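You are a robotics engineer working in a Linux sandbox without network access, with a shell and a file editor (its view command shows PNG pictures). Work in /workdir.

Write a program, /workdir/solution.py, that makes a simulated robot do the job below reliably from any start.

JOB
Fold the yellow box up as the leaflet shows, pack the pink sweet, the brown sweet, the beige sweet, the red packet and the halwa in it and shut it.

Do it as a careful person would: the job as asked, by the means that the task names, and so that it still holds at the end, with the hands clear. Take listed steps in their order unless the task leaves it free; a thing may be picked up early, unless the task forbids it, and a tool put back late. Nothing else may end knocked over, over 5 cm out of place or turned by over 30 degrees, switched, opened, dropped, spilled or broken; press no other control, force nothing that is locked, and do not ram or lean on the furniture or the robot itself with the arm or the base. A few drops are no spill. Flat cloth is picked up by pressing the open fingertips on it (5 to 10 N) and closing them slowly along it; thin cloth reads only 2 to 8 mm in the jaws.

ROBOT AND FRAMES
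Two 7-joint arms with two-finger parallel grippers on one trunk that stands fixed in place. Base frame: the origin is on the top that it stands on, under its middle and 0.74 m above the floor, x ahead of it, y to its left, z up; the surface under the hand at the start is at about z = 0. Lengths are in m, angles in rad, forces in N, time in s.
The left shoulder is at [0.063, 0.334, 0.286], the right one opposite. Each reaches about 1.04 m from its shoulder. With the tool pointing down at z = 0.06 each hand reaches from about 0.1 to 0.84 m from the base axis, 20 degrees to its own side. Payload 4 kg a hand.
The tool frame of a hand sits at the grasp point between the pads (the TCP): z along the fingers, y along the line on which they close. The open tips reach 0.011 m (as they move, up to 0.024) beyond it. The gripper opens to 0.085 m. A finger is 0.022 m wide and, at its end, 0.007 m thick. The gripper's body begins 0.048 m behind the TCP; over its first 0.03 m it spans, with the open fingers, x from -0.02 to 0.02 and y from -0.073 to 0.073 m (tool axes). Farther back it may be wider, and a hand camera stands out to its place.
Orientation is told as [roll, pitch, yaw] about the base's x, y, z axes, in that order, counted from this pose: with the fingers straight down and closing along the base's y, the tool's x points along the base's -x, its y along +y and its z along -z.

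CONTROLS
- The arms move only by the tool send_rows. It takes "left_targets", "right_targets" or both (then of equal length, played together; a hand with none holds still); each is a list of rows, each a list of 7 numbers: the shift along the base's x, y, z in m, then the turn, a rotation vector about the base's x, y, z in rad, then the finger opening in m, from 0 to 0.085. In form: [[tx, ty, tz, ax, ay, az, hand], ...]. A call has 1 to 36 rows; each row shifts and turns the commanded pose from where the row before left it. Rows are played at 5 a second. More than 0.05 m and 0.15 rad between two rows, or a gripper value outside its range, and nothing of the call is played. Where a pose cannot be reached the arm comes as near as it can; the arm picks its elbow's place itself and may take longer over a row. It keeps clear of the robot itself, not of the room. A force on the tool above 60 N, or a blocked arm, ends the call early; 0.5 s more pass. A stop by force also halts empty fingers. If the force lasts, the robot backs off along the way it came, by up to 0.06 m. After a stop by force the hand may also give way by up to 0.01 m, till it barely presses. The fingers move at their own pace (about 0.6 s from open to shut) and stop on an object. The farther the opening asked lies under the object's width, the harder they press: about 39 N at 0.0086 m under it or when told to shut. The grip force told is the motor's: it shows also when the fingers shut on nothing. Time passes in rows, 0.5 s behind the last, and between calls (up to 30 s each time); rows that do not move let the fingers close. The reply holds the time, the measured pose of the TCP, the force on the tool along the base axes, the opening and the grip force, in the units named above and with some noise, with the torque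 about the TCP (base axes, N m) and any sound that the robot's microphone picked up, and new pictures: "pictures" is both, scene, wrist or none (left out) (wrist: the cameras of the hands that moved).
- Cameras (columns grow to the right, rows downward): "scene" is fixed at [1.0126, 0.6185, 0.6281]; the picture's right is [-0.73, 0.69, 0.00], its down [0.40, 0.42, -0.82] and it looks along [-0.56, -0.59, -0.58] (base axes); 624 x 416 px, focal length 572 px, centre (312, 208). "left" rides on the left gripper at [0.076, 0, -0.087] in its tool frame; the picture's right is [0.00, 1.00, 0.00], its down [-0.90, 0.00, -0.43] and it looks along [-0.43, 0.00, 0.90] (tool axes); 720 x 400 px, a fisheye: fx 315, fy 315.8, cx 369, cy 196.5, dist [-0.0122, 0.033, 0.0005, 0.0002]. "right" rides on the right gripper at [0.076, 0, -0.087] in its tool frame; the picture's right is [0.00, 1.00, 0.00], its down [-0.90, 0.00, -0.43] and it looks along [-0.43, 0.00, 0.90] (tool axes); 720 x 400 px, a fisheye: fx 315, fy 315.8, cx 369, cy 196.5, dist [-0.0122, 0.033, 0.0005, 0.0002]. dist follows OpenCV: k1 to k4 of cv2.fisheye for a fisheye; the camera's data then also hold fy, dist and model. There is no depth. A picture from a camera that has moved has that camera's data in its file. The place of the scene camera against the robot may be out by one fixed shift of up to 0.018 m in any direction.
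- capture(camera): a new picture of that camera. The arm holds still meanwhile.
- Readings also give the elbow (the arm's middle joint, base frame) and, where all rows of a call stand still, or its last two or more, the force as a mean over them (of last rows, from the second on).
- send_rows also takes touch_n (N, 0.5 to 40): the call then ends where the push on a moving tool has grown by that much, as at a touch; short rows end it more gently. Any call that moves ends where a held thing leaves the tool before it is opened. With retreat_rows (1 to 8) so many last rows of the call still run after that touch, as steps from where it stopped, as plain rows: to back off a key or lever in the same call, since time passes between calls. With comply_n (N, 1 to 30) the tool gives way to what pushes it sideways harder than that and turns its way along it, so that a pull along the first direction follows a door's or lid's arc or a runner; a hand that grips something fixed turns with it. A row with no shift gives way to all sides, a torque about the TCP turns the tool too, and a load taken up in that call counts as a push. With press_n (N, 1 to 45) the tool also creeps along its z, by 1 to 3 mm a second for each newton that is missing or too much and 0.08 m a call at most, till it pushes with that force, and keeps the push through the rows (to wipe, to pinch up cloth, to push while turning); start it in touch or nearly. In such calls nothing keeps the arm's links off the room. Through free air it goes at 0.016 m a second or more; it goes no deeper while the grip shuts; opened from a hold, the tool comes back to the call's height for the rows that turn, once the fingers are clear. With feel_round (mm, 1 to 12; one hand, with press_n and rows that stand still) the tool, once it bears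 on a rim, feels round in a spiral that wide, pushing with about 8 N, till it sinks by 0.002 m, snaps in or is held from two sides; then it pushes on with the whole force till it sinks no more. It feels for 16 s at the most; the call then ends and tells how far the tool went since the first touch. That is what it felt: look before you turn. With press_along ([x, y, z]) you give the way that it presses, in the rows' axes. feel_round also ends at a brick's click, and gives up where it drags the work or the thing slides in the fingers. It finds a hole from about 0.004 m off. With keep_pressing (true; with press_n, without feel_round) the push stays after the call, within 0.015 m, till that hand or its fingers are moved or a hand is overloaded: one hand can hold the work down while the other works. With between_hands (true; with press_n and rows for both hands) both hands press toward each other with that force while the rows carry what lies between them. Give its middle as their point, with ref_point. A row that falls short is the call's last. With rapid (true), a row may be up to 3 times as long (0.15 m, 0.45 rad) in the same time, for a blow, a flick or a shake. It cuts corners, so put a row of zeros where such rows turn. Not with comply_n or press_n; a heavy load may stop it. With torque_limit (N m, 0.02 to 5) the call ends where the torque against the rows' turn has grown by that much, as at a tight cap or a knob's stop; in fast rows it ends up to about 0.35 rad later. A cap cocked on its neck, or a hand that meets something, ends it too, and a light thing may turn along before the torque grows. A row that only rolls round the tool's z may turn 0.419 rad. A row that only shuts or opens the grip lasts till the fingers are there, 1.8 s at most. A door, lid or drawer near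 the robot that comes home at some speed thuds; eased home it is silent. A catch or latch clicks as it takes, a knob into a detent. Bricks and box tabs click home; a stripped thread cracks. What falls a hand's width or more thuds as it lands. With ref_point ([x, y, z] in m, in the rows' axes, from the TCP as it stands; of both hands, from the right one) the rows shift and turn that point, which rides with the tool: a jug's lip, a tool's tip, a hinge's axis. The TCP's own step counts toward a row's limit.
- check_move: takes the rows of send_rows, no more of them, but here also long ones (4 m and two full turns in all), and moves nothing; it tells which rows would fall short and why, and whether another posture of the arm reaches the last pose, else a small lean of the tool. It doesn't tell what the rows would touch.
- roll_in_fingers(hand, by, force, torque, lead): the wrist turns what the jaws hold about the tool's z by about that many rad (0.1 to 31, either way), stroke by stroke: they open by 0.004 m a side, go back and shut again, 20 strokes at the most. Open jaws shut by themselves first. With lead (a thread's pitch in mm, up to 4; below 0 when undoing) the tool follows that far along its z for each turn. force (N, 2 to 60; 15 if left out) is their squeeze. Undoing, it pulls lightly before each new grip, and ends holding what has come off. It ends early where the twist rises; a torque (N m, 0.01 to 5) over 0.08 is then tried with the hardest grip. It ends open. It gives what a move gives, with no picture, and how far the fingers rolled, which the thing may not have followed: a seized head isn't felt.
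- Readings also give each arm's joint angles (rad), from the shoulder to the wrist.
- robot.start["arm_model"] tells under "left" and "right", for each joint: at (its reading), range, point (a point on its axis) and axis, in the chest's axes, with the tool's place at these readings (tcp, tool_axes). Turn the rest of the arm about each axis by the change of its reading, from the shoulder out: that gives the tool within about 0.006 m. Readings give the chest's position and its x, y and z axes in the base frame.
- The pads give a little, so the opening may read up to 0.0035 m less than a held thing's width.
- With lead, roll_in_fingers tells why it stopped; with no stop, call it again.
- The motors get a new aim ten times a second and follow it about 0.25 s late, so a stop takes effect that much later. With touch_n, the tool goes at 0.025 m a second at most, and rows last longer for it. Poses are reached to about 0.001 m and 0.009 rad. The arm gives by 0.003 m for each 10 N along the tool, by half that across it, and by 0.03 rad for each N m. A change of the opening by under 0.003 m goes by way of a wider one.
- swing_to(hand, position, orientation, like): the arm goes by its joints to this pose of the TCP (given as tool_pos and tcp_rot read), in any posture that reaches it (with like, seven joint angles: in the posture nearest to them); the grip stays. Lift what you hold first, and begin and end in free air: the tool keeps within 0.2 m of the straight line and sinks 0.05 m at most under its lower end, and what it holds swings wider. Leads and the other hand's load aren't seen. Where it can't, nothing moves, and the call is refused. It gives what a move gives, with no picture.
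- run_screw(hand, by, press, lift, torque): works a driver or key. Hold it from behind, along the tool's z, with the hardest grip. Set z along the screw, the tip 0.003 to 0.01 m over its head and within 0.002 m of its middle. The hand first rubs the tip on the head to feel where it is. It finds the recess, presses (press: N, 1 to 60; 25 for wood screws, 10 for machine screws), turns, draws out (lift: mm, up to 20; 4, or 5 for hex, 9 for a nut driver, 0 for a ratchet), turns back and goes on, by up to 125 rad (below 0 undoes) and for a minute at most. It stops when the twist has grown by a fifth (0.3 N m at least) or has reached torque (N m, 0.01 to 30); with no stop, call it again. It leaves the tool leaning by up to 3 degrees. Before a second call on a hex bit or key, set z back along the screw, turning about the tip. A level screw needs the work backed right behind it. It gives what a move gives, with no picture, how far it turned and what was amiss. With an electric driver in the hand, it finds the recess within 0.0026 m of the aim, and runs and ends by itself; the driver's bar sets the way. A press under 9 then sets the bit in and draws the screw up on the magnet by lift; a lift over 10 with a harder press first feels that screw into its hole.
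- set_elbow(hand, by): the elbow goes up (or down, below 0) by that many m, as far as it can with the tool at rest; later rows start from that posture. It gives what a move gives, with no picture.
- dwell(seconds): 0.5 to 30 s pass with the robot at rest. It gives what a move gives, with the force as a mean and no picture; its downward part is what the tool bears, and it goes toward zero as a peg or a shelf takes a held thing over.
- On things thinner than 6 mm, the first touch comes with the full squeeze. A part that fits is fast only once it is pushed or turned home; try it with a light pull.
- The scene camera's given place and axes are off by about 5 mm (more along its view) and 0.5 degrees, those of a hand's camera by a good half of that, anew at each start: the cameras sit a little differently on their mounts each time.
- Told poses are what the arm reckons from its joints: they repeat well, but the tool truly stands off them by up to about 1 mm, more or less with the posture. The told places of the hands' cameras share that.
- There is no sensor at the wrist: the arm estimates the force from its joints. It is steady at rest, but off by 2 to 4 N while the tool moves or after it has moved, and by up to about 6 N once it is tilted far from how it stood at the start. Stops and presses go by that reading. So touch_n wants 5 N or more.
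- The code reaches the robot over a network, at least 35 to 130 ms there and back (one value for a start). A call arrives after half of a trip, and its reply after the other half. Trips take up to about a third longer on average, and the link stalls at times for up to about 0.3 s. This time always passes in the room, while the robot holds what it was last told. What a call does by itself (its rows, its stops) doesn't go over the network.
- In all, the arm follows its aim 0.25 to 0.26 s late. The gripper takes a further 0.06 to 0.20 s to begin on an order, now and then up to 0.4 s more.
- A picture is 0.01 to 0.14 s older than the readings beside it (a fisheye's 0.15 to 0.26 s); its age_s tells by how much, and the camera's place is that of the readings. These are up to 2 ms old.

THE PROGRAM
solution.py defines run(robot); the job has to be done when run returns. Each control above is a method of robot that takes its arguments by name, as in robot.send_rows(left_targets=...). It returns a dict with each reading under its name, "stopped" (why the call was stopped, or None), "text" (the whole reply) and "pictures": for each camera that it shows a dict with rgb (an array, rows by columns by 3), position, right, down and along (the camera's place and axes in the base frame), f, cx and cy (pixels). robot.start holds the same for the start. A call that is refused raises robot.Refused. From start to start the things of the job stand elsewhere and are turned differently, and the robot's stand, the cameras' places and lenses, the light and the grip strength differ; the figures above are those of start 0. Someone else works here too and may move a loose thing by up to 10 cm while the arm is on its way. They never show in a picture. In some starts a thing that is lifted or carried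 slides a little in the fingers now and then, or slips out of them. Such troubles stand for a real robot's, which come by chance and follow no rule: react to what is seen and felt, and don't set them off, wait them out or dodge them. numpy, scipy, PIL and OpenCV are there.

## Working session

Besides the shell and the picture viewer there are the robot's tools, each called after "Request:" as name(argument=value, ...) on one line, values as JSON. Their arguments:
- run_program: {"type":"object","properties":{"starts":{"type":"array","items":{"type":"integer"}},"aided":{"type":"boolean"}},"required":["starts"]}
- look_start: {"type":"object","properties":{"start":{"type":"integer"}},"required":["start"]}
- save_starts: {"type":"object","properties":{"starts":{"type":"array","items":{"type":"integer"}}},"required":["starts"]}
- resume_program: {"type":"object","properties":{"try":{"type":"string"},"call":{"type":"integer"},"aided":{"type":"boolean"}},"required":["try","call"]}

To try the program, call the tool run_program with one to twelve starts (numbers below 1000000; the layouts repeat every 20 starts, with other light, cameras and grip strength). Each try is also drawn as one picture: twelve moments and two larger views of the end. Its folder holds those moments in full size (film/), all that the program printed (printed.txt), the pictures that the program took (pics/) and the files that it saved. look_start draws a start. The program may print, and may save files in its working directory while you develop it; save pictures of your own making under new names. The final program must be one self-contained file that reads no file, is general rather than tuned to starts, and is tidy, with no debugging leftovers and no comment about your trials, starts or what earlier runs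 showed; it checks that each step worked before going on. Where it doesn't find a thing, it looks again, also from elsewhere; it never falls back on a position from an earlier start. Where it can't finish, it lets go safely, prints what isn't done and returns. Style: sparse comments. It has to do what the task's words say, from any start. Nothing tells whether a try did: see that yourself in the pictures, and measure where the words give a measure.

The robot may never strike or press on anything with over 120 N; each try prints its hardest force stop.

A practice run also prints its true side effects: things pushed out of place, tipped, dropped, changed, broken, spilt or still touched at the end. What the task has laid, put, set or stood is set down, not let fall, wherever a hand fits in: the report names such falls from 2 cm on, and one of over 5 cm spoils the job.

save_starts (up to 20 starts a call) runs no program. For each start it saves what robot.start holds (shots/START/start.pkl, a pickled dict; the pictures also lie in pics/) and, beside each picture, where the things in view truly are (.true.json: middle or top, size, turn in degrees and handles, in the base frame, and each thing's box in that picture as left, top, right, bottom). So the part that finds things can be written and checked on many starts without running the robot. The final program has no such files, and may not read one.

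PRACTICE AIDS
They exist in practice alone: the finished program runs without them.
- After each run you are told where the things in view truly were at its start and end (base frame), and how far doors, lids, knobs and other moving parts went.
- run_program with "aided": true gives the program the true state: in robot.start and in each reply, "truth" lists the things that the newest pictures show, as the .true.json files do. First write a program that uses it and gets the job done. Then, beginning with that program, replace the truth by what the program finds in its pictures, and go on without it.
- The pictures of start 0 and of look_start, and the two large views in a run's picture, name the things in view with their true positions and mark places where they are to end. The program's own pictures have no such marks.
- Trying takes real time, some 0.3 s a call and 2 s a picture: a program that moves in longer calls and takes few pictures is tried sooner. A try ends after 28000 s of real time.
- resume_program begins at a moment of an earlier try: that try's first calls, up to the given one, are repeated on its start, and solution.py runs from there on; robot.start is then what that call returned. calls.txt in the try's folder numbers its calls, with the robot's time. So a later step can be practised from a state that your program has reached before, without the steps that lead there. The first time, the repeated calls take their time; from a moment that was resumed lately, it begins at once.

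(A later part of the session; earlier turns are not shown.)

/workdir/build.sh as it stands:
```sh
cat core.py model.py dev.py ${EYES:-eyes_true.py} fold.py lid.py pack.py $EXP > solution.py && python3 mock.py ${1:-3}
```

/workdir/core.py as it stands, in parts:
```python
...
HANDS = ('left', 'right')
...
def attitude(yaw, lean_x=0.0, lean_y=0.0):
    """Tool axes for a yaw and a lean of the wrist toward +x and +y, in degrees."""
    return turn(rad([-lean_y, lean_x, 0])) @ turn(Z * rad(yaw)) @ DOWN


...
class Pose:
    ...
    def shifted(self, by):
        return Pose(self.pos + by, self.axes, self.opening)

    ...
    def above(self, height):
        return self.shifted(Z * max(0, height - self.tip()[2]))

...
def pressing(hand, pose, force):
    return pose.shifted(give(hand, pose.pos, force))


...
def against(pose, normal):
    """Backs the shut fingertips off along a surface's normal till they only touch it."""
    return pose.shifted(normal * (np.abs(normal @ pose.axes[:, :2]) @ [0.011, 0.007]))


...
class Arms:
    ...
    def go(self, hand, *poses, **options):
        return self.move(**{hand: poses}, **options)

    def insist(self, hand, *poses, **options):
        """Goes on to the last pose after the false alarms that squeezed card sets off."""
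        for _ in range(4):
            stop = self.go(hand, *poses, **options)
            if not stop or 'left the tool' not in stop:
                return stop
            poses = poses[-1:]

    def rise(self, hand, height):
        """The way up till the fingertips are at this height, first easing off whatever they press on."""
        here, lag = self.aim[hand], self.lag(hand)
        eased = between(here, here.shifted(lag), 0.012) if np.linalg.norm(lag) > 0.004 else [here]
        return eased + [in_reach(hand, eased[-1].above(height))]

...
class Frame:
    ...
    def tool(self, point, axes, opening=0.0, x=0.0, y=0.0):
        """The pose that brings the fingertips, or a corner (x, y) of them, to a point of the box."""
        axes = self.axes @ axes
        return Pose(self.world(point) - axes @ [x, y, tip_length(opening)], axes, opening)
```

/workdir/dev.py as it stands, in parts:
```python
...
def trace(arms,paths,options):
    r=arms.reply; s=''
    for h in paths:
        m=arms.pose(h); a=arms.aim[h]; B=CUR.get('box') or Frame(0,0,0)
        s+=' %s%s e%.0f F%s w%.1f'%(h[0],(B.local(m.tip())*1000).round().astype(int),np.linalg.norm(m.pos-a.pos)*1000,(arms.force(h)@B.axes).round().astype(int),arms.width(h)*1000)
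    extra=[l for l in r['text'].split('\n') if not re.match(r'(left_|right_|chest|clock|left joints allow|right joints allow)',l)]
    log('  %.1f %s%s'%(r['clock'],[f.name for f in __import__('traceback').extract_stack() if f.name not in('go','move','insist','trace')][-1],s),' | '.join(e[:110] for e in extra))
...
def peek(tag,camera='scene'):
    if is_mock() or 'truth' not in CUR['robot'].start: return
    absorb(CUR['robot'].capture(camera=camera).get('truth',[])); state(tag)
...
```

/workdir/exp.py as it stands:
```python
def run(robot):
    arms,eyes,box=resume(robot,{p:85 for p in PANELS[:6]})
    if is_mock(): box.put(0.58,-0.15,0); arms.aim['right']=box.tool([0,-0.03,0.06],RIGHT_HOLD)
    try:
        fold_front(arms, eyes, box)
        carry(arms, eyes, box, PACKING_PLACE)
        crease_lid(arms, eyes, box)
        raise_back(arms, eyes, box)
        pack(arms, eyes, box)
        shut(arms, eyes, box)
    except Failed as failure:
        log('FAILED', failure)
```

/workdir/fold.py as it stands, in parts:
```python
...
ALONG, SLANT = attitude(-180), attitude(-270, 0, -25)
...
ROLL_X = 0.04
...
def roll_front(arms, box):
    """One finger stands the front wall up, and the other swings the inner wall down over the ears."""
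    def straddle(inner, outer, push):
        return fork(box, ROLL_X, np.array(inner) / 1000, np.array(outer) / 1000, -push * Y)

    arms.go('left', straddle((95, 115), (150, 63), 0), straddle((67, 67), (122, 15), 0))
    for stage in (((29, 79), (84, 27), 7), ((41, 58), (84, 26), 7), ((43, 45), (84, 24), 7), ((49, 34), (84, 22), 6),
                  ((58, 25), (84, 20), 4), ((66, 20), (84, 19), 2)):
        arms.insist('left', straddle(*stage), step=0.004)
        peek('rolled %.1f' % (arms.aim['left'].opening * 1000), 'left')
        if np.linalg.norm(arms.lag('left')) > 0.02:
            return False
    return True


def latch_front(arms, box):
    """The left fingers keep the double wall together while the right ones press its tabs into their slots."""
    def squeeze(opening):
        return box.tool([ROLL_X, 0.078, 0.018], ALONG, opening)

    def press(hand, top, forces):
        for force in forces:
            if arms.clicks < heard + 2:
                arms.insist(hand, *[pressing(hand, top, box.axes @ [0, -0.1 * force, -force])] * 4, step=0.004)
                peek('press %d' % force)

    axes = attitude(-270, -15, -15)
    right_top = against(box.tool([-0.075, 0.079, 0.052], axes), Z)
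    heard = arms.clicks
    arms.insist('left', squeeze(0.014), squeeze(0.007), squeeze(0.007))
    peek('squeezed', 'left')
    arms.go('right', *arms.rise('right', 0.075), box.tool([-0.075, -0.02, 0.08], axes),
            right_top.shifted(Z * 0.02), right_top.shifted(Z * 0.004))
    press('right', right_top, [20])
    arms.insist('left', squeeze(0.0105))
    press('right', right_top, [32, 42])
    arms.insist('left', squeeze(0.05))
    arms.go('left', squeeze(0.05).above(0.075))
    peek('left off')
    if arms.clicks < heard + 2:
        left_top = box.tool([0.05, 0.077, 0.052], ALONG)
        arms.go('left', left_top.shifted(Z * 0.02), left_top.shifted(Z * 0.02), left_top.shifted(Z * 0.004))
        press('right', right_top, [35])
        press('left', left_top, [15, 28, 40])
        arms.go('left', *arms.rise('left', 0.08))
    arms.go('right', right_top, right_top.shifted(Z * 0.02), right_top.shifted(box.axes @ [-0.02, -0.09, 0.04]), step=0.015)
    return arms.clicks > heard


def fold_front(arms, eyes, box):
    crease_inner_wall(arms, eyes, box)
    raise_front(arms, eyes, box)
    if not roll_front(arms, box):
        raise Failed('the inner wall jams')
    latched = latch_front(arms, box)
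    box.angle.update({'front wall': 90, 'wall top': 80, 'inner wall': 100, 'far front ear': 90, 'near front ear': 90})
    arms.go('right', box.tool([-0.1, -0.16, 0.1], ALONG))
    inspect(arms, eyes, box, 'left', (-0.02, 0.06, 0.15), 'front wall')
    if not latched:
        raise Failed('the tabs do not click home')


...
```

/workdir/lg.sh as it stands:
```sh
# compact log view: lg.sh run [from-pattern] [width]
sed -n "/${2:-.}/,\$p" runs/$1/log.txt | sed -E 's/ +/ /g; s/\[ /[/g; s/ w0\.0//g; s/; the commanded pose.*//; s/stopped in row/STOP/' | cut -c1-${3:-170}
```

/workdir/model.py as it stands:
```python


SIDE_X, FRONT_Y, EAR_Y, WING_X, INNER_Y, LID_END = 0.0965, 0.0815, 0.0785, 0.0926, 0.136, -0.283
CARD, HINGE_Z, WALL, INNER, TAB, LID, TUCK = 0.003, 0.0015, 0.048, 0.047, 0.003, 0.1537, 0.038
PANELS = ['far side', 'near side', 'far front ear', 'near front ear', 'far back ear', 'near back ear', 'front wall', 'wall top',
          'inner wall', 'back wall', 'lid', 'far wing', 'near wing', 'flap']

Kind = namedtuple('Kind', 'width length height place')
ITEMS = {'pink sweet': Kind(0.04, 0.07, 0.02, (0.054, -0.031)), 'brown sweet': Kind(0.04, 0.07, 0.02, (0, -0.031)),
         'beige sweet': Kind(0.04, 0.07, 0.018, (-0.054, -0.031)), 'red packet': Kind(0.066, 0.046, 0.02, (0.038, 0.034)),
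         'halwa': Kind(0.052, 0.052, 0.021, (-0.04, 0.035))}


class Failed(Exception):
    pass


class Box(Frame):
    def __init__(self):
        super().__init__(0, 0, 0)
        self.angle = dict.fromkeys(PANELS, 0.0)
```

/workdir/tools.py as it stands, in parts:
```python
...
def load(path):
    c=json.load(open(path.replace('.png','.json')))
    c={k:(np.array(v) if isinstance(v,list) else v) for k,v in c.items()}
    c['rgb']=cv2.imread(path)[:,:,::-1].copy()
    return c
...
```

View /workdir/v/a.png

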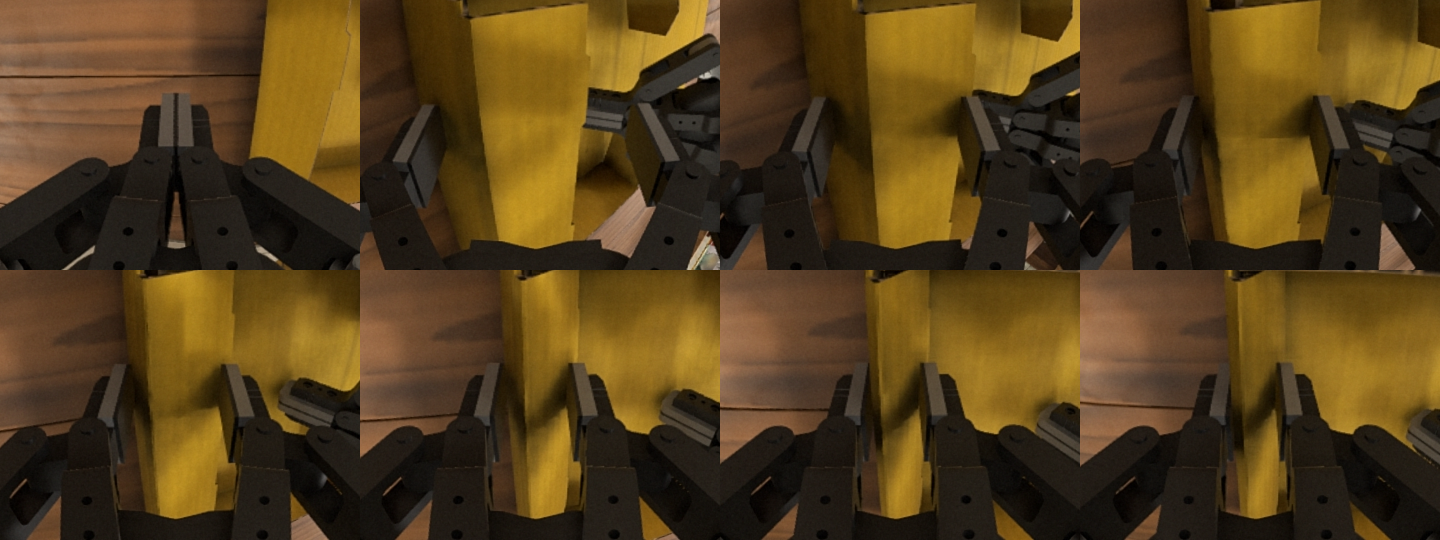

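```bash
cd /workdir && for r in 030_start0 030_start18 030_start2 030_start4 030_start7 030_start11; do echo == $r; sh lg.sh $r "squeezed" 150 | head -16; done; echo; sh lg.sh 019_start11 . 170 | head -30; python3 - <<'E'
import json
t=json.load(open('/workdir/shots/11/pics/000_scene.true.json'))['things']
for x in t:
    if 'inner' in x['name'] or 'top' in x['name'] or 'inside' in x['name'] or x['name']=='yellow box': print(x)
E
```

```text
== 030_start0
# squeezed (579 -147 0 t0) fs=88 iw=120
 218.6 latch_front r[-77 80 57] e4 F[-3 -1 -3] 
 220.6 latch_front r[-77 80 55] e12 F[-3 0 24] 
# press 20 (578 -147 0 t0) nfe=90 wt=60
 221.5 latch_front l[42 78 17] e2 F[0 0 3] w9.2 
 223.1 latch_front r[-76 80 55] e20 F[-4 2 38] 
# press 32 (579 -147 0 t0) iw=119
 224.0 latch_front l[41 78 17] e2 F[0 0 3] w9.2 
 225.5 latch_front r[-77 80 54] e26 F[-3 0 47] 
# press 42 (578 -148 0 t0) wt=65 iw=115
 226.4 latch_front l[42 79 16] e1 F[2 1 2] w9.2 
 227.6 latch_front r[-76 81 54] e25 F[-3 1 46] 
# press 42 (578 -148 0 t0) wt=70 iw=110
 228.5 latch_front l[42 79 16] e1 F[2 1 1] w9.2 
 229.8 latch_front r[-76 80 53] e25 F[-3 0 45] 
# press 42 (578 -148 0 t0) ns=88 wt=74 iw=107
== 030_start18
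# squeezed (579 -151 1 t0) wt=95 iw=65
 227.8 latch_front r[-75 78 58] e3 F[1 0 2] 
 229.8 latch_front r[-77 76 50] e7 F[-1 0 16] 
# press 20 (579 -150 1 t0) iw=67
 230.7 latch_front l[39 73 22] e8 F[-1 -2 6] w19.2 
 232.2 latch_front r[-77 76 50] e15 F[-1 1 30] 
# press 32 (579 -150 1 t0) wt=93
 233.1 latch_front l[39 73 22] e8 F[-3 -2 8] w19.2 
 234.5 latch_front r[-77 76 50] e21 F[-1 0 38] 
# press 42 (579 -150 1 t0) 
 235.3 latch_front l[39 73 22] e8 F[-1 -2 6] w19.2 
 236.5 latch_front r[-77 76 50] e21 F[-1 0 38] 
# press 42 (579 -150 1 t0) 
 237.3 latch_front l[39 73 22] e8 F[-2 -2 8] w19.2 
 238.5 latch_front r[-77 76 50] e21 F[-1 0 38] 
# press 42 (579 -150 1 t0) 
== 030_start2
# squeezed (574 -150 3 t0) wt=86 iw=78
 258.5 latch_front r[-74 79 59] e1 F[0 1 0] 
 260.5 latch_front r[-76 79 52] e9 F[0 1 17] 
# press 20 (575 -148 3 t0) nfe=90 wt=84 iw=81
 261.3 latch_front l[38 75 17] e2 F[0 -1 3] w18.4 
 262.8 latch_front r[-77 77 52] e18 F[-1 1 31] 
# press 32 (575 -148 3 t0) 
 263.7 latch_front l[38 75 17] e2 F[1 -1 4] w18.4 
 265.0 latch_front r[-77 77 52] e23 F[-1 1 38] 
# press 42 (575 -148 3 t0) 
 265.8 latch_front l[38 75 17] e2 F[1 -2 4] w18.1 
 267.0 latch_front r[-77 77 52] e23 F[-1 1 39] 
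# press 42 (575 -148 3 t0) 
 267.8 latch_front l[38 76 17] e2 F[0 -3 3] w18.1 
 269.0 latch_front r[-77 77 52] e23 F[0 1 39] 
# press 42 (575 -148 3 t0) iw=83
== 030_start4
# squeezed (577 -149 2 t0) wt=94 iw=66
 230.5 latch_front r[-77 77 59] e4 F[-3 0 1] 
 232.6 latch_front r[-78 76 50] e7 F[-2 -1 15] 
# press 20 (577 -149 2 t0) nfe=90 wt=92 iw=69
 233.6 latch_front l[41 75 23] e7 F[-4 2 8] w18.8 
 235.2 latch_front r[-78 76 50] e15 F[0 -1 29] 
# press 32 (577 -149 2 t0) 
 236.2 latch_front l[41 75 23] e7 F[-2 2 10] w18.8 
 237.7 latch_front r[-78 76 50] e21 F[-3 -1 38] 
# press 42 (577 -149 2 t0) 
 238.7 latch_front l[41 75 23] e7 F[-3 1 9] w18.8 
 239.9 latch_front r[-78 76 50] e21 F[-4 -1 37] 
# press 42 (577 -149 2 t0) 
 240.9 latch_front l[41 75 23] e7 F[0 1 9] w18.8 
 242.2 latch_front r[-78 76 50] e21 F[-3 -2 38] 
# press 42 (577 -149 2 t0) 
== 030_start7
# squeezed (589 -152 3 t0) wt=89 iw=74
 217.1 latch_front r[-75 79 60] e1 F[0 2 0] 
 219.6 latch_front r[-77 79 53] e11 F[-2 1 19] 
# press 20 (590 -153 3 t0) nfe=90 wt=77 iw=93
 220.5 latch_front l[40 77 23] e7 F[2 0 7] w14.8 
 222.1 latch_front r[-78 80 53] e19 F[0 1 31] 
# press 32 (590 -153 3 t0) 
 223.0 latch_front l[40 77 23] e7 F[2 0 7] w14.8 
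 224.4 latch_front r[-78 80 53] e25 F[0 2 40] 
# press 42 (590 -153 3 t0) 
 225.8 latch_front l[40 77 23] e7 F[1 0 6] w14.4 
 226.9 latch_front r[-78 80 53] e25 F[0 2 39] 
# press 42 (590 -153 3 t0) iw=95
 227.8 latch_front l[40 77 23] e7 F[0 1 6] w14.0 
 229.0 latch_front r[-78 80 53] e25 F[-1 2 39] 
# press 42 (590 -153 3 t0) wt=75
== 030_start11

# start [0.579, -0.15, 0.002] -180.0 0 bw=0 fw=90 iw=110 lbe=80 lfe=90 ls=88 rbe=80 rs=88 wt=62
 188.0 l tip[0 80 16] e2/0 F[0 1 -1] w10.4 STOP 2 (left hand): the held thing left the tool
# squeeze [0.579, -0.149, 0.002] 180.0 0 bw=0 fw=90 iw=119 lbe=80 lfe=90 ls=88 rbe=79 rs=88 wt=58
 189.7 r tip[1 -21 69] e1/0 F[0 0 -2] 
 191.7 r tip[-60 76 61] e3/1 F[-3 -5 1] 
 q [0.81, 1.096, 0.44, 0.956, -0.442, 1.161, -0.415] [0.744, 0.654, 0.539, 1.953, -1.173, 0.59, -0.925]
 193.1 r tip[-62 76 53] e3/1 F[-4 -5 5] 
# press 10 [0.583, -0.146, 0.002] -180.0 0 bw=-1 fw=90 iw=119 lbe=80 lfe=90 ls=88 rbe=79 rs=88 wt=60
 194.4 r tip[-66 73 52] e9/1 F[-4 -4 16] 
# press 20 [0.583, -0.146, 0.002] -180.0 0 bw=-1 fw=90 iw=119 lbe=80 lfe=90 ls=88 rbe=79 rs=88 wt=61
 195.7 r tip[-66 74 52] e16/2 F[-3 -3 25] 
# press 30 [0.583, -0.146, 0.002] -180.0 1 bw=-1 fw=90 iw=115 lbe=80 lfe=90 ls=88 rbe=79 rs=88 wt=65
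 197.2 r tip[-66 74 51] e22/2 F[-2 1 4] heard: click, click | STOP 3 (left hand): the held thing left the tool
# press 40 [0.583, -0.145, 0.002] 180.0 0 bw=-0 fw=90 iw=99 lbe=80 lfe=90 ls=89 rbe=79 rs=89 wt=80
 198.6 l tip[0 76 16] e5/0 F[0 1 1] w30.1 
# open [0.583, -0.145, 0.002] 180.0 0 bw=-0 fw=90 iw=99 lbe=80 lfe=90 ls=89 rbe=79 rs=89 wt=80
 200.2 r tip[-66 69 69] e10/1 F[-1 -6 -10] 
# lifted [0.583, -0.145, 0.002] 180.0 0 bw=-0 fw=90 iw=99 lbe=80 lfe=90 ls=89 rbe=79 rs=89 wt=80
 201.6 l tip[-1 75 81] e4/0 F[0 0 -2] w70.1 
# opened [0.583, -0.145, 0.002] 180.0 0 bw=-0 fw=90 iw=99 lbe=80 lfe=90 ls=89 rbe=79 rs=89 wt=80
{'name': 'yellow box', 'centre': [0.6, 0.009, 0.002], 'size': [0.193, 0.163, 0.003], 'yaw': 149.0, 'tilt': 0, 'foot_top_z': [0.0, 0.003], 'box': [277, 213, 381, 300]}
{'name': 'yellow box inside', 'top': [0.599, 0.007, 0.003], 'size': [0.166, 0.126], 'yaw': 149.0}
```

```bash
cd /workdir
python3 - <<'E'
s=open('core.py').read()
a=s.index('    def insist'); b=s.index('    def rise')
s=s[:a]+'''    def insist(self, hand, *poses, **options):
        """Goes on to the last pose after the false alarms that squeezed card sets off, which slacken both arms."""
        other = HANDS[hand == 'left']
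        held = self.aim[other]
        for _ in range(5):
            stop = self.go(hand, *poses, **options)
            if not stop or 'left the tool' not in stop:
                return stop
            if self.aim[other] is not held:
                self.go(other, held, step=0.012)
            poses = poses[-1:]

'''+s[b:]
open('core.py','w').write(s)
s=open('dev.py').read()
s=s.replace("    for h in paths:\n","    for h in (HANDS if r['stopped'] else paths):\n")
open('dev.py','w').write(s)
s=open('fold.py').read()
a=s.index('def latch_front'); b=s.index('def fold_front')
new='''def latch_front(arms, box):
    """The left fingers keep the double wall together while the right ones press its tabs into their slots."""
    def squeeze(opening, height=0.02):
        return box.tool([ROLL_X, 0.078, height], ALONG, opening)

    def press(hand, top, *forces):
        for force in forces:
            if arms.clicks < heard + 2:
                arms.insist(hand, *[pressing(hand, top, box.axes @ [0, -0.25 * force, -force])] * 5, step=0.004)
                peek('press %d' % force)

    axes = attitude(-270, -18, 0)
    right_top = against(box.tool([-0.075, 0.077, 0.053], axes), Z)
    heard = arms.clicks
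    arms.insist('left', squeeze(0.014), squeeze(0.007), squeeze(0.007))
    peek('squeezed')
    arms.insist('right', *arms.rise('right', 0.075), box.tool([-0.075, -0.02, 0.08], axes),
                right_top.shifted(Z * 0.02), right_top.shifted(Z * 0.006))
    press('right', right_top, 20, 32)
    if arms.clicks < heard + 2:
        arms.insist('left', squeeze(0.007, 0.01), step=0.002)
        peek('slid')
    press('right', right_top, 42)
    arms.insist('left', squeeze(0.05))
    arms.go('left', squeeze(0.05).above(0.075))
    peek('left off')
    if arms.clicks < heard + 2:
        left_top = box.tool([0.05, 0.077, 0.053], ALONG)
        arms.go('left', left_top.shifted(Z * 0.02), left_top.shifted(Z * 0.02), left_top.shifted(Z * 0.004))
        press('right', right_top, 35)
        press('left', left_top, 15, 28, 40)
        arms.go('left', *arms.rise('left', 0.08))
    arms.go('right', right_top, right_top.shifted(Z * 0.02), right_top.shifted(box.axes @ [-0.02, -0.09, 0.04]), step=0.015)
    return arms.clicks > heard


'''
s=s[:a]+new+s[b:]
s=s.replace("peek('rolled %.1f' % (arms.aim['left'].opening * 1000), 'left')","peek('rolled')")
open('fold.py','w').write(s)
E
EXP=exp.py sh build.sh 11; grep -n "" runs/033_start11/calls.txt | sed -n 118,128p
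```

```text
ok: t=418 calls=141 pics=36
118:118 259.2 s capture
119:119 260.8 s send_rows
120:120 260.9 s capture
121:121 262.2 s send_rows
122:122 263.2 s send_rows
123:123 263.3 s capture
124:124 265.1 s send_rows
125:125 266.5 s send_rows
126:126 266.6 s capture
127:127 268.6 s send_rows
128:128 268.8 s capture
```

Request:
resume_program(try="030_start11", call=61, aided=true)

```text
start 11: the program ran to its end; ended at 540 s after 202 calls; force stops 0; side effects: none; picture: runs/034_start11/film.png
truly, at the start (base frame, m): yellow box middle [0.6, 0.009, 0.002], turned 149.0 degrees; sweet middle [0.296, 0.451, 0.014], turned -13.0 degrees; yellow box inside top [0.599, 0.007, 0.003], turned 149.0 degrees; sweet middle [0.389, 0.429, 0.014], turned -13.0 degrees; sweet middle [0.481, 0.408, 0.013], turned -13.0 degrees; red packet middle [0.416, 0.339, 0.014], turned -13.0 degrees; halwa middle [0.318, 0.361, 0.015], turned -103.0 degrees; sweet box leaflet middle [0.263, -0.007, 0.133], turned 78.0 degrees; sweet tray middle [0.376, 0.389, 0.005], turned -103.0 degrees; yellow box right back ear middle [0.442, -0.018, 0.002], turned to 0.0 degrees (shut 90.0, open 0.0); yellow box right side middle [0.497, 0.072, 0.002], turned to 0.0 degrees (shut 90.0, open 0.0); yellow box right lid wing middle [0.396, -0.112, 0.002], turned to 0.0 degrees (shut 90.0, open 0.0); yellow box right front ear middle [0.553, 0.163, 0.002], turned to -0.0 degrees (shut 90.0, open 0.0); yellow box back wall middle [0.545, -0.082, 0.002], turned to -0.0 degrees (shut 90.0, open 0.0); yellow box lid middle [0.492, -0.167, 0.002], turned to 0.0 degrees (shut 90.0, open 0.0); yellow box front wall middle [0.655, 0.099, 0.002], turned to -0.0 degrees (shut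 90.0, open 0.0)
truly, at the end (base frame, m): yellow box middle [0.574, -0.048, 0.002], turned -179.0 degrees; yellow box wall top middle [0.573, 0.031, 0.05], turned to 82.2 degrees (shut 90.0, open 0.0); yellow box lid flap middle [0.573, 0.023, 0.032], turned to 89.5 degrees (shut 90.0, open 0.0); yellow box front wall middle [0.573, 0.034, 0.026], turned to 89.4 degrees (shut 90.0, open 0.0); yellow box inner wall middle [0.573, 0.027, 0.027], turned to 96.9 degrees (shut 90.0, open 0.0); yellow box back wall middle [0.575, -0.13, 0.026], turned to 88.8 degrees (shut 90.0, open 0.0); yellow box left back ear middle [0.644, -0.125, 0.026], turned to 89.5 degrees (shut 90.0, open 0.0); yellow box lid middle [0.574, -0.054, 0.051], turned to 90.3 degrees (shut 90.0, open 0.0); yellow box left lid wing middle [0.662, -0.049, 0.033], turned to 101.5 degrees (shut 90.0, open 0.0); yellow box left side middle [0.671, -0.047, 0.026], turned to 89.1 degrees (shut 90.0, open 0.0); yellow box right side middle [0.477, -0.048, 0.026], turned to 89.1 degrees (shut 90.0, open 0.0); sweet box leaflet middle [0.263, -0.007, 0.133], turned 78.0 degrees; sweet tray middle [0.376, 0.389, 0.005], turned -103.0 degrees
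truly, parts that move: yellow box right back ear turns from 90 (shut) to 0 (open) degrees: 0 at the start, 0 to 90 on the way, 90 at the end; yellow box right side turns from 90 (shut) to 0 (open) degrees: 0 at the start, 0 to 92 on the way, 89.1 at the end; yellow box right lid wing turns from 90 (shut) to 0 (open) degrees: 0 at the start, 0 to 172 on the way, 101.5 at the end; yellow box right front ear turns from 90 (shut) to 0 (open) degrees: -0 at the start, -0 to 94.2 on the way, 89.6 at the end; yellow box back wall turns from 90 (shut) to 0 (open) degrees: -0 at the start, -0.1 to 90.5 on the way, 88.8 at the end; yellow box lid turns from 90 (shut) to 0 (open) degrees: 0 at the start, -0.2 to 90.3 on the way, 90.3 at the end; yellow box front wall turns from 90 (shut) to 0 (open) degrees: -0 at the start, -0.3 to 90.8 on the way, 89.4 at the end; yellow box left back ear turns from 90 (shut) to 0 (open) degrees: 82.1 at the start, 81.8 to 90 on the way, 89.5 at the end
```

```bash
cd /workdir && sh lg.sh 034_start11 "LOOK front wall,inner" 150; cat runs/034_start11/printed.txt
```

```text
# LOOK front wall,inner wall (573 -151 0 t0) ffe=84 fw=51
 237.7 roll_front l[41 93 41] e2 F[-2 -1 -1] w76.0 
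 240.7 roll_front l[41 53 53] e3 F[-2 4 -4] w76.8 
# rolled (573 -151 0 t0) ffe=90 fw=90
 242.6 roll_front l[41 60 43] e4 F[-2 6 2] w54.1 
# rolled (573 -151 0 t0) iw=87
 243.7 roll_front l[42 61 40] e6 F[1 0 -2] w47.2 r[-1 -20 9] e25 F[-2 0 1] STOP 2 (left hand): the held thing left the tool
 244.9 roll_front r[-1 -20 8] e24 F[-4 -7 40] 
 245.9 roll_front l[39 60 36] e2 F[2 2 1] w47.2 
# rolled (574 -157 0 t0) ffe=88 fw=81 wt=3 iw=108
 248.0 roll_front l[37 67 29] e1 F[-2 -1 1] w37.1 
# rolled (574 -157 0 t0) fw=88 wt=5 iw=121
 249.2 roll_front l[38 71 27] e4 F[-1 -3 4] w26.9 
# rolled (574 -157 0 t0) ns=87 ffe=90 fw=90 wt=9 iw=132
 250.3 roll_front l[38 72 25] e8 F[-1 -8 4] w21.6 
# rolled (574 -156 0 t0) fs=87 wt=21
 251.6 latch_front l[37 77 24] e7 F[-1 -10 4] w16.3 
# squeezed (574 -154 0 t0) wt=35 iw=128
 255.1 latch_front r[-76 81 60] e2 F[-1 0 -1] 
 257.7 press r[-77 78 54] e14 F[-3 3 25] 
# press 20 (576 -150 0 t0) ns=88 nfe=90 wt=60 iw=119
 259.8 press r[-79 73 52] e21 F[-3 5 35] heard: click, click
# press 32 (576 -151 0 t0) fs=89 wt=80 iw=101
 261.3 latch_front l[36 78 20] e1 F[0 0 -1] w49.9 
 262.3 latch_front l[36 78 74] e1 F[1 0 -3] w49.9 
# left off (576 -151 0 t0) wt=87 iw=94
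 265.2 latch_front r[-99 -13 95] e1 F[-1 0 -2] 
 268.4 fold_front r[-103 -160 100] e0 F[0 -1 -2] 
 270.0 inspect l[-24 60 149] e1 F[1 -1 -1] 
# LOOK front wall (576 -150 0 t0) 
 273.3 carry l[39 78 25] e1 F[1 -1 -1] w9.6 
 275.3 carry l[39 178 25] e1 F[1 -1 -1] w9.6 
 276.6 carry l[39 179 25] e1 F[-2 0 0] w40.3 
 278.4 inspect l[-21 121 151] e2 F[0 -1 -1] 
# LOOK (575 -50 0 t0) wt=83 iw=96
 283.6 hold l[-45 -184 8] e27 F[-12 0 30] r[-20 -290 150] e0 F[-1 0 -2] 
# LOOK (575 -50 0 t0) 
 285.5 crease_lid r[150 -281 90] e1 F[0 1 -1] 
 288.9 prise r[143 -224 1] e13 F[20 -2 0] 
 292.3 prise r[128 -224 31] e14 F[13 -1 8] 
 293.5 prise r[149 -223 4] e1 F[-1 0 1] 
 298.7 fold_over r[77 -222 6] e10 F[0 0 12] 
# over (576 -50 0 t0) fw=172
 307.5 fold_over r[106 -223 68] e1 F[-1 1 0] 
 310.0 inspect r[-20 -290 150] e1 F[-1 0 0] 
# LOOK far wing (576 -50 0 t0) fw=102
 314.5 hold l[43 -184 8] e26 F[6 -3 20] r[-20 -290 150] e1 F[-1 1 0] 
# LOOK (576 -49 0 t0) 
 316.1 crease_lid r[-150 -280 90] e1 F[0 1 0] 
 319.6 prise r[-144 -222 0] e11 F[-17 2 4] 
 323.0 prise r[-133 -224 25] e10 F[-14 -2 3] 
 324.2 prise r[-150 -222 3] e1 F[0 0 -1] 
 329.4 fold_over r[-76 -222 6] e9 F[1 1 16] 
# over (575 -49 0 t0) nw=172
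 338.2 fold_over r[-107 -221 67] e1 F[0 0 0] 
 340.0 inspect r[-19 -290 150] e0 F[1 0 -2] 
# LOOK near wing (575 -49 0 t0) nw=102
 343.5 hold l[-1 -185 8] e27 F[-5 9 28] r[0 -339 100] e1 F[1 0 0] 
 346.7 prise r[0 -333 0] e16 F[0 -19 2] 
 350.1 prise r[0 -321 30] e15 F[-1 -17 10] 
 351.3 prise r[0 -340 3] e1 F[-1 0 0] 
 356.5 fold_over r[0 -288 29] e3 F[0 -4 1] 
# over (574 -49 0 t0) flap=105
 363.5 fold_over r[2 -315 57] e1 F[0 -1 1] 
 367.3 inspect r[-18 -309 120] e1 F[0 0 -1] 
# LOOK flap (574 -49 0 t0) flap=59
 371.6 hold_front l[-2 86 48] e21 F[0 3 29] 
 374.6 lift_lid r[1 -288 12] e1 F[0 2 0] w2.9 
# pinched (573 -48 0 t0) 
 378.2 lift_lid r[2 -214 141] e3 F[0 -4 0] w3.2 
# lifted (573 -48 0 t0) lid=49 flap=62
 380.5 lift_lid r[2 -277 117] e1 F[1 0 0] w40.0 
 387.5 lever_back r[2 -140 135] e1 F[-1 0 -1] 
 389.5 lever_back r[2 -142 5] e1 F[-1 -1 0] 
 394.3 lever_back r[2 -111 45] e3 F[-1 -4 3] 
# back 68 (573 -48 0 t0) fbe=88 nbe=88 bw=66 lid=56
 396.6 lever_back r[2 -83 60] e1 F[-1 -2 0] 
# back up (573 -49 0 t0) bw=81 lid=58 flap=59
 403.2 lever_back r[2 -179 25] e2 F[0 1 0] 
 405.7 inspect l[0 141 150] e1 F[2 -2 0] 
# LOOK back wall,lid (573 -49 0 t0) fbe=85 bw=42 lid=43
 407.5 pack l[-104 270 189] e1 F[0 0 0] w84.8 
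# item halwa [0.318, 0.361, 0.015] -103.0 0 [-255. 410. 15.]
 409.0 pack l[-124 410 189] e1 F[-1 -1 -1] w84.8 
# item halwa [0.318, 0.361, 0.015] -103.0 0 [-255. 410. 15.]
 412.3 pack_item l[-278 501 100] e1 F[-1 -1 1] w62.1 
# item pink sweet [0.296, 0.451, 0.014] -13.0 0 [-277. 500. 14.]
 414.0 pack_item l[-277 500 45] e1 F[1 1 1] w62.1 
# item pink sweet [0.296, 0.451, 0.014] -13.0 0 [-277. 500. 14.]
 419.0 pack_item l[-276 502 18] e6 F[-1 0 0] w62.1 left hand out of reach, approached as far as the arm can: row 5 (row 5: joint 4, 7 at its end (1 is
 420.0 pack_item l[-276 502 19] e7 F[-2 -2 0] w40.0 
 grip pink sweet 0.04 6.1
 425.4 pack_item l[55 -29 78] e6 F[-1 -1 -1] w40.0 
# item pink sweet [0.628, -0.077, 0.073] -90.0 0 [55. -28. 73.]
 427.5 pack_item l[55 -30 17] e6 F[1 -2 -1] w40.0 
 429.3 pack_item l[55 -30 106] e6 F[0 -1 -1] w45.6 
# item pink sweet [0.629, -0.077, 0.013] -90.0 0 [56. -28. 13.]
 434.1 pack_item l[-183 478 106] e6 F[0 -2 -2] w62.1 
# item brown sweet [0.389, 0.429, 0.014] -13.0 0 [-184. 478. 14.]
 435.2 pack_item l[-183 478 51] e6 F[-1 0 1] w62.1 
# item brown sweet [0.389, 0.429, 0.014] -13.0 0 [-184. 478. 14.]
 436.9 pack_item l[-183 478 18] e6 F[-1 1 0] w62.1 
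 437.9 pack_item l[-183 478 19] e6 F[0 0 -2] w40.0 
 grip brown sweet 0.04 5.9
 443.2 pack_item l[0 -32 79] e7 F[-1 0 -2] w40.0 
# item brown sweet [0.574, -0.078, 0.075] -90.0 1 [1. -29. 75.]
 445.3 pack_item l[0 -31 17] e5 F[-1 1 -1] w40.0 
 447.1 pack_item l[0 -31 106] e6 F[0 0 -1] w45.6 
# item brown sweet [0.574, -0.077, 0.013] -90.0 0 [1. -28. 13.]
 450.8 pack_item l[-92 457 106] e5 F[0 -1 -1] w62.7 
# item beige sweet [0.481, 0.408, 0.013] -13.0 0 [-92. 457. 13.]
 451.9 pack_item l[-92 457 51] e6 F[-1 -2 0] w62.7 
# item beige sweet [0.481, 0.408, 0.013] -13.0 0 [-92. 457. 13.]
 453.6 pack_item l[-92 457 18] e6 F[-1 0 1] w62.7 
 454.7 pack_item l[-92 458 18] e6 F[-2 -1 -1] w40.0 
 grip beige sweet 0.04 7.3
 459.3 pack_item l[-54 -32 77] e5 F[0 0 -1] w40.0 
# item beige sweet [0.519, -0.081, 0.073] -90.0 0 [-54. -32. 73.]
 461.4 pack_item l[-54 -32 17] e5 F[-2 -1 0] w40.0 
 463.0 pack_item l[-54 -31 106] e6 F[0 0 -2] w45.6 
# item beige sweet [0.519, -0.08, 0.012] -90.0 0 [-54. -31. 12.]
 467.1 pack_item l[-158 387 106] e6 F[0 0 -1] w85.1 
# item red packet [0.416, 0.339, 0.014] -13.0 0 [-157. 388. 14.]
 469.0 pack_item l[-158 387 50] e6 F[-1 -2 0] w85.1 
# item red packet [0.416, 0.339, 0.014] -13.0 0 [-157. 388. 14.]
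 470.7 pack_item l[-158 388 18] e6 F[-1 -1 1] w85.1 
 471.7 pack_item l[-158 388 19] e6 F[0 0 -2] w65.9 
 grip red packet 0.0659 9.5
 475.7 pack_item l[38 33 77] e5 F[-2 0 -1] w65.9 
# item red packet [0.611, -0.015, 0.074] 0.0 0 [38. 34. 74.]
 478.0 pack_item l[38 33 17] e6 F[-2 0 1] w65.9 
 480.4 pack_item l[38 33 105] e5 F[-1 0 -1] w72.3 
# item red packet [0.611, -0.015, 0.013] 0.0 0 [38. 34. 13.]
 484.6 pack_item l[-255 408 105] e6 F[0 -1 -1] w73.6 
# item halwa [0.318, 0.361, 0.015] -103.0 0 [-255. 410. 15.]
 486.1 pack_item l[-256 408 50] e6 F[-2 0 0] w73.6 
# item halwa [0.318, 0.361, 0.015] -103.0 0 [-255. 410. 15.]
 487.8 pack_item l[-255 409 17] e5 F[1 -1 0] w73.6 
 488.8 pack_item l[-256 408 19] e6 F[0 0 -1] w51.5 
 grip halwa 0.0515 13.6
 493.8 pack_item l[-42 34 78] e6 F[-1 -1 -2] w51.5 
# item halwa [0.532, -0.012, 0.077] -103.0 0 [-41. 37. 77.]
 496.6 pack_item l[-41 33 18] e7 F[-1 0 -1] w51.5 
 498.2 pack_item l[-41 34 107] e7 F[0 -1 -2] w57.9 
# item halwa [0.533, -0.013, 0.014] -103.0 0 [-40. 36. 14.]
 500.5 inspect l[-1 78 145] e6 F[-2 -1 1] 
# LOOK (573 -49 0 t0) nbe=85
 503.6 hold_front l[-3 83 49] e16 F[-2 1 17] 
 504.6 shut r[1 -136 35] e1 F[1 1 -2] 
 508.2 shut r[0 -75 55] e1 F[-1 -2 0] 
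 509.6 shut r[0 -74 54] e15 F[-2 -2 21] 
# firm (574 -49 0 t0) fbe=90 nbe=90 bw=90 lid=66
 511.8 shut l[-2 135 74] e5 F[-1 -3 -2] 
 515.5 inspect l[-1 148 144] e5 F[-1 -1 -1] 
# LOOK back wall,lid,flap (574 -48 0 t0) 
 517.8 shut l[0 59 118] e6 F[-2 -2 -2] w51.5 
 520.7 shut l[0 49 93] e6 F[-2 3 0] w28.5 
# bent (574 -48 1 t0) bw=86 lid=74 flap=103
 522.6 shut l[1 53 74] e6 F[-3 3 1] w28.8 
# tucked (574 -48 1 t0) lid=81 flap=107
 525.8 shut l[1 63 76] e5 F[0 -1 1] w33.9 
 526.8 shut l[1 64 68] e4 F[1 -1 1] w33.9 
 528.6 shut l[0 49 53] e4 F[-1 1 1] 
# shut (574 -48 1 t0) bw=89 lid=90 flap=90
 533.3 shut l[2 128 134] e4 F[-1 -1 -1] r[-2 -169 116] e1 F[-1 0 -2] 
 540.1 inspect l[2 129 134] e4 F[-2 -1 -1] 
# LOOK back wall,lid (574 -48 1 t0) 
```

View /workdir/runs/034_start11/film.png

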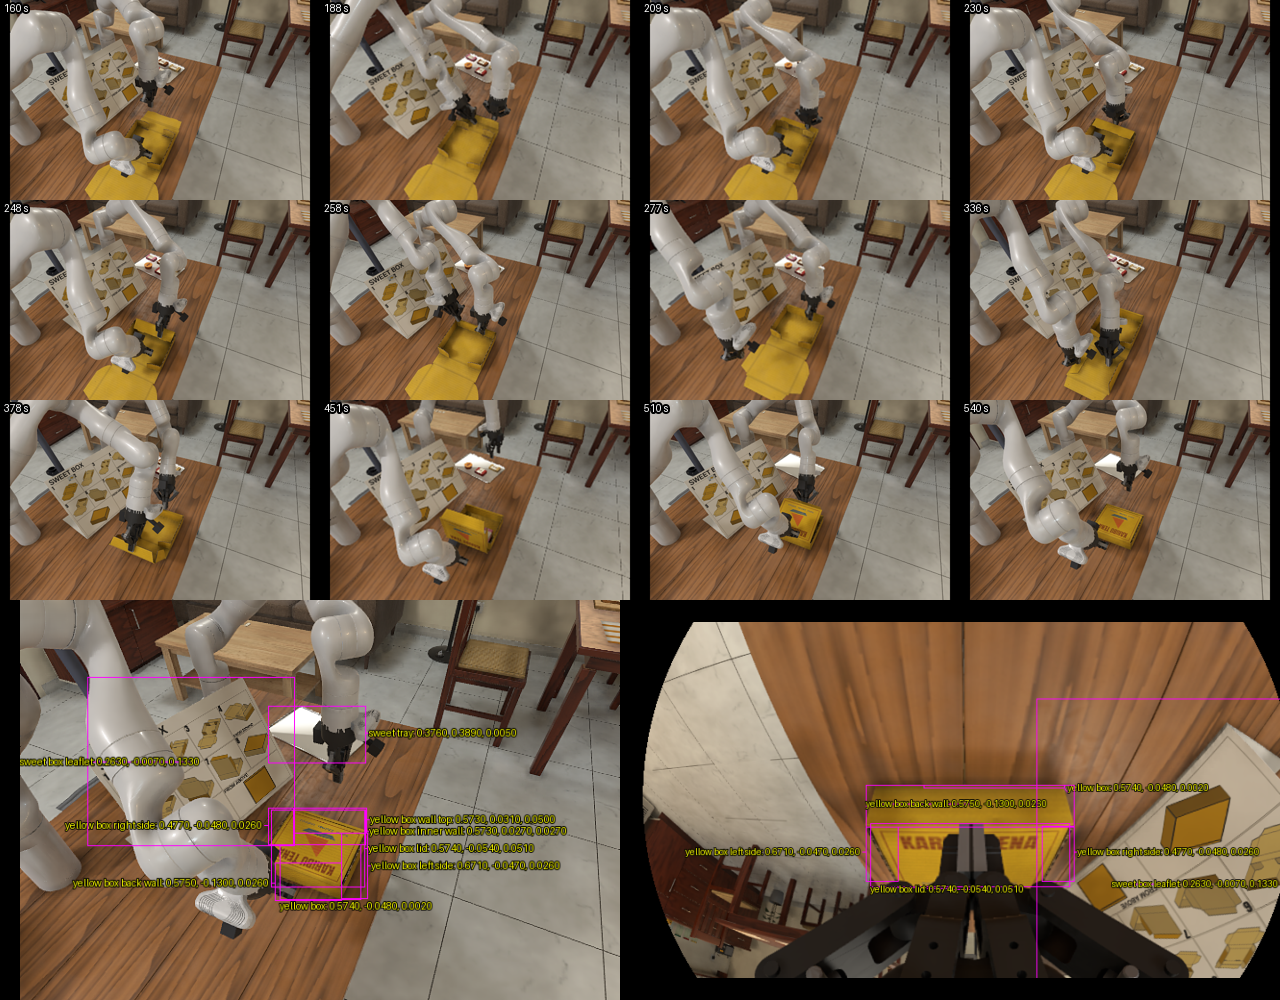

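```bash
cd /workdir
mkdir -p old/v034 && cp core.py model.py dev.py eyes_true.py fold.py lid.py pack.py exp.py old/v034/
grep -n "out of reach" runs/034_start11/*.txt | cut -c1-600; ls runs/034_start11; python3 - <<'E'
import pickle,glob,cv2,numpy as np
ims=[]
for f in sorted(glob.glob('runs/034_start11/obs*.pkl')):
    o=pickle.load(open(f,'rb'))
    p=o['pictures'][0]
    print(f[-10:],o['kind'],o.get('panels',o.get('name')),p['name'],np.round(p['position'],3), p.get('age_s'))
    im=cv2.resize(p['rgb'][:,:,::-1],(480,267),interpolation=cv2.INTER_AREA); cv2.putText(im,f[-7:-4],(5,20),0,0.7,(0,255,255),2); ims.append(im)
print(p.keys())
cv2.imwrite('v/a.png',np.vstack([np.hstack(ims[i:i+3]) for i in range(0,12,3)]))
sel=ims[12:18]+ims[-9:]
cv2.imwrite('v/b.png',np.vstack([np.hstack(sel[i:i+3]) for i in range(0,15,3)]))
E
```

```text
runs/034_start11/log.txt:119:  419.0 pack_item l[-276  502   18] e6 F[-1  0  0] w62.1 left hand out of reach, approached as far as the arm can: row 5 (row 5: joint 4, 7 at its end (1 is at the sho
calls.txt
film
film.png
log.txt
obs001.pkl
obs002.pkl
obs003.pkl
obs004.pkl
obs005.pkl
obs006.pkl
obs007.pkl
obs008.pkl
obs009.pkl
obs010.pkl
obs011.pkl
obs012.pkl
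obs013.pkl
obs014.pkl
obs015.pkl
obs016.pkl
obs017.pkl
obs018.pkl
obs019.pkl
obs020.pkl
obs021.pkl
obs022.pkl
obs023.pkl
obs024.pkl
obs025.pkl
obs026.pkl
obs027.pkl
obs028.pkl
obs029.pkl
obs030.pkl
obs031.pkl
obs032.pkl
obs033.pkl
obs034.pkl
obs035.pkl
obs036.pkl
pics
printed.txt
solution.py
obs001.pkl follow ('inner wall',) left [0.632 0.17  0.206] 0.233
obs002.pkl follow ('inner wall',) left [0.604 0.103 0.22 ] 0.233
obs003.pkl follow ('front wall', 'inner wall') left [0.688 0.017 0.21 ] 0.227
obs004.pkl follow ('front wall',) left [ 0.629 -0.091  0.26 ] 0.225
obs005.pkl follow () left [ 0.63  -0.029  0.261] 0.232
obs006.pkl follow () right [ 0.631 -0.34   0.261] 0.221
obs007.pkl follow ('far wing',) right [ 0.632 -0.339  0.261] 0.231
obs008.pkl follow () right [ 0.632 -0.34   0.261] 0.224
obs009.pkl follow ('near wing',) right [ 0.632 -0.339  0.261] 0.235
obs010.pkl follow ('flap',) right [ 0.632 -0.359  0.231] 0.215
obs011.pkl follow ('back wall', 'lid') left [0.572 0.168 0.26 ] 0.243
obs012.pkl item halwa left [0.469 0.297 0.285] 0.236
obs013.pkl item halwa left [0.449 0.437 0.286] 0.241
obs014.pkl item pink sweet left [0.207 0.472 0.192] 0.25
obs015.pkl item pink sweet left [0.208 0.47  0.137] 0.233
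obs016.pkl item pink sweet left [0.627 0.012 0.173] 0.241
obs017.pkl item pink sweet left [0.628 0.011 0.201] 0.246
obs018.pkl item brown sweet left [0.302 0.45  0.198] 0.227
obs019.pkl item brown sweet left [0.303 0.45  0.143] 0.241
obs020.pkl item brown sweet left [0.573 0.01  0.175] 0.227
obs021.pkl item brown sweet left [0.573 0.01  0.201] 0.244
obs022.pkl item beige sweet left [0.393 0.428 0.198] 0.245
obs023.pkl item beige sweet left [0.393 0.428 0.144] 0.236
obs024.pkl item beige sweet left [0.518 0.009 0.174] 0.236
obs025.pkl item beige sweet left [0.518 0.01  0.201] 0.24
obs026.pkl item red packet left [0.435 0.424 0.192] 0.248
obs027.pkl item red packet left [0.435 0.424 0.136] 0.235
obs028.pkl item red packet left [0.61  0.073 0.169] 0.247
obs029.pkl item red packet left [0.61  0.073 0.194] 0.233
obs030.pkl item halwa left [0.318 0.448 0.194] 0.242
obs031.pkl item halwa left [0.318 0.448 0.14 ] 0.251
obs032.pkl item halwa left [0.531 0.075 0.173] 0.239
obs033.pkl item halwa left [0.533 0.074 0.2  ] 0.226
obs034.pkl follow () left [0.571 0.105 0.256] 0.227
obs035.pkl follow ('back wall', 'lid', 'flap') left [0.649 0.099 0.254] 0.226
obs036.pkl follow ('back wall', 'lid') left [0.65  0.08  0.244] 0.239
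dict_keys(['position', 'right', 'down', 'along', 'f', 'cx', 'cy', 'fy', 'dist', 'model', 'age_s', 'rgb', 'name'])
```

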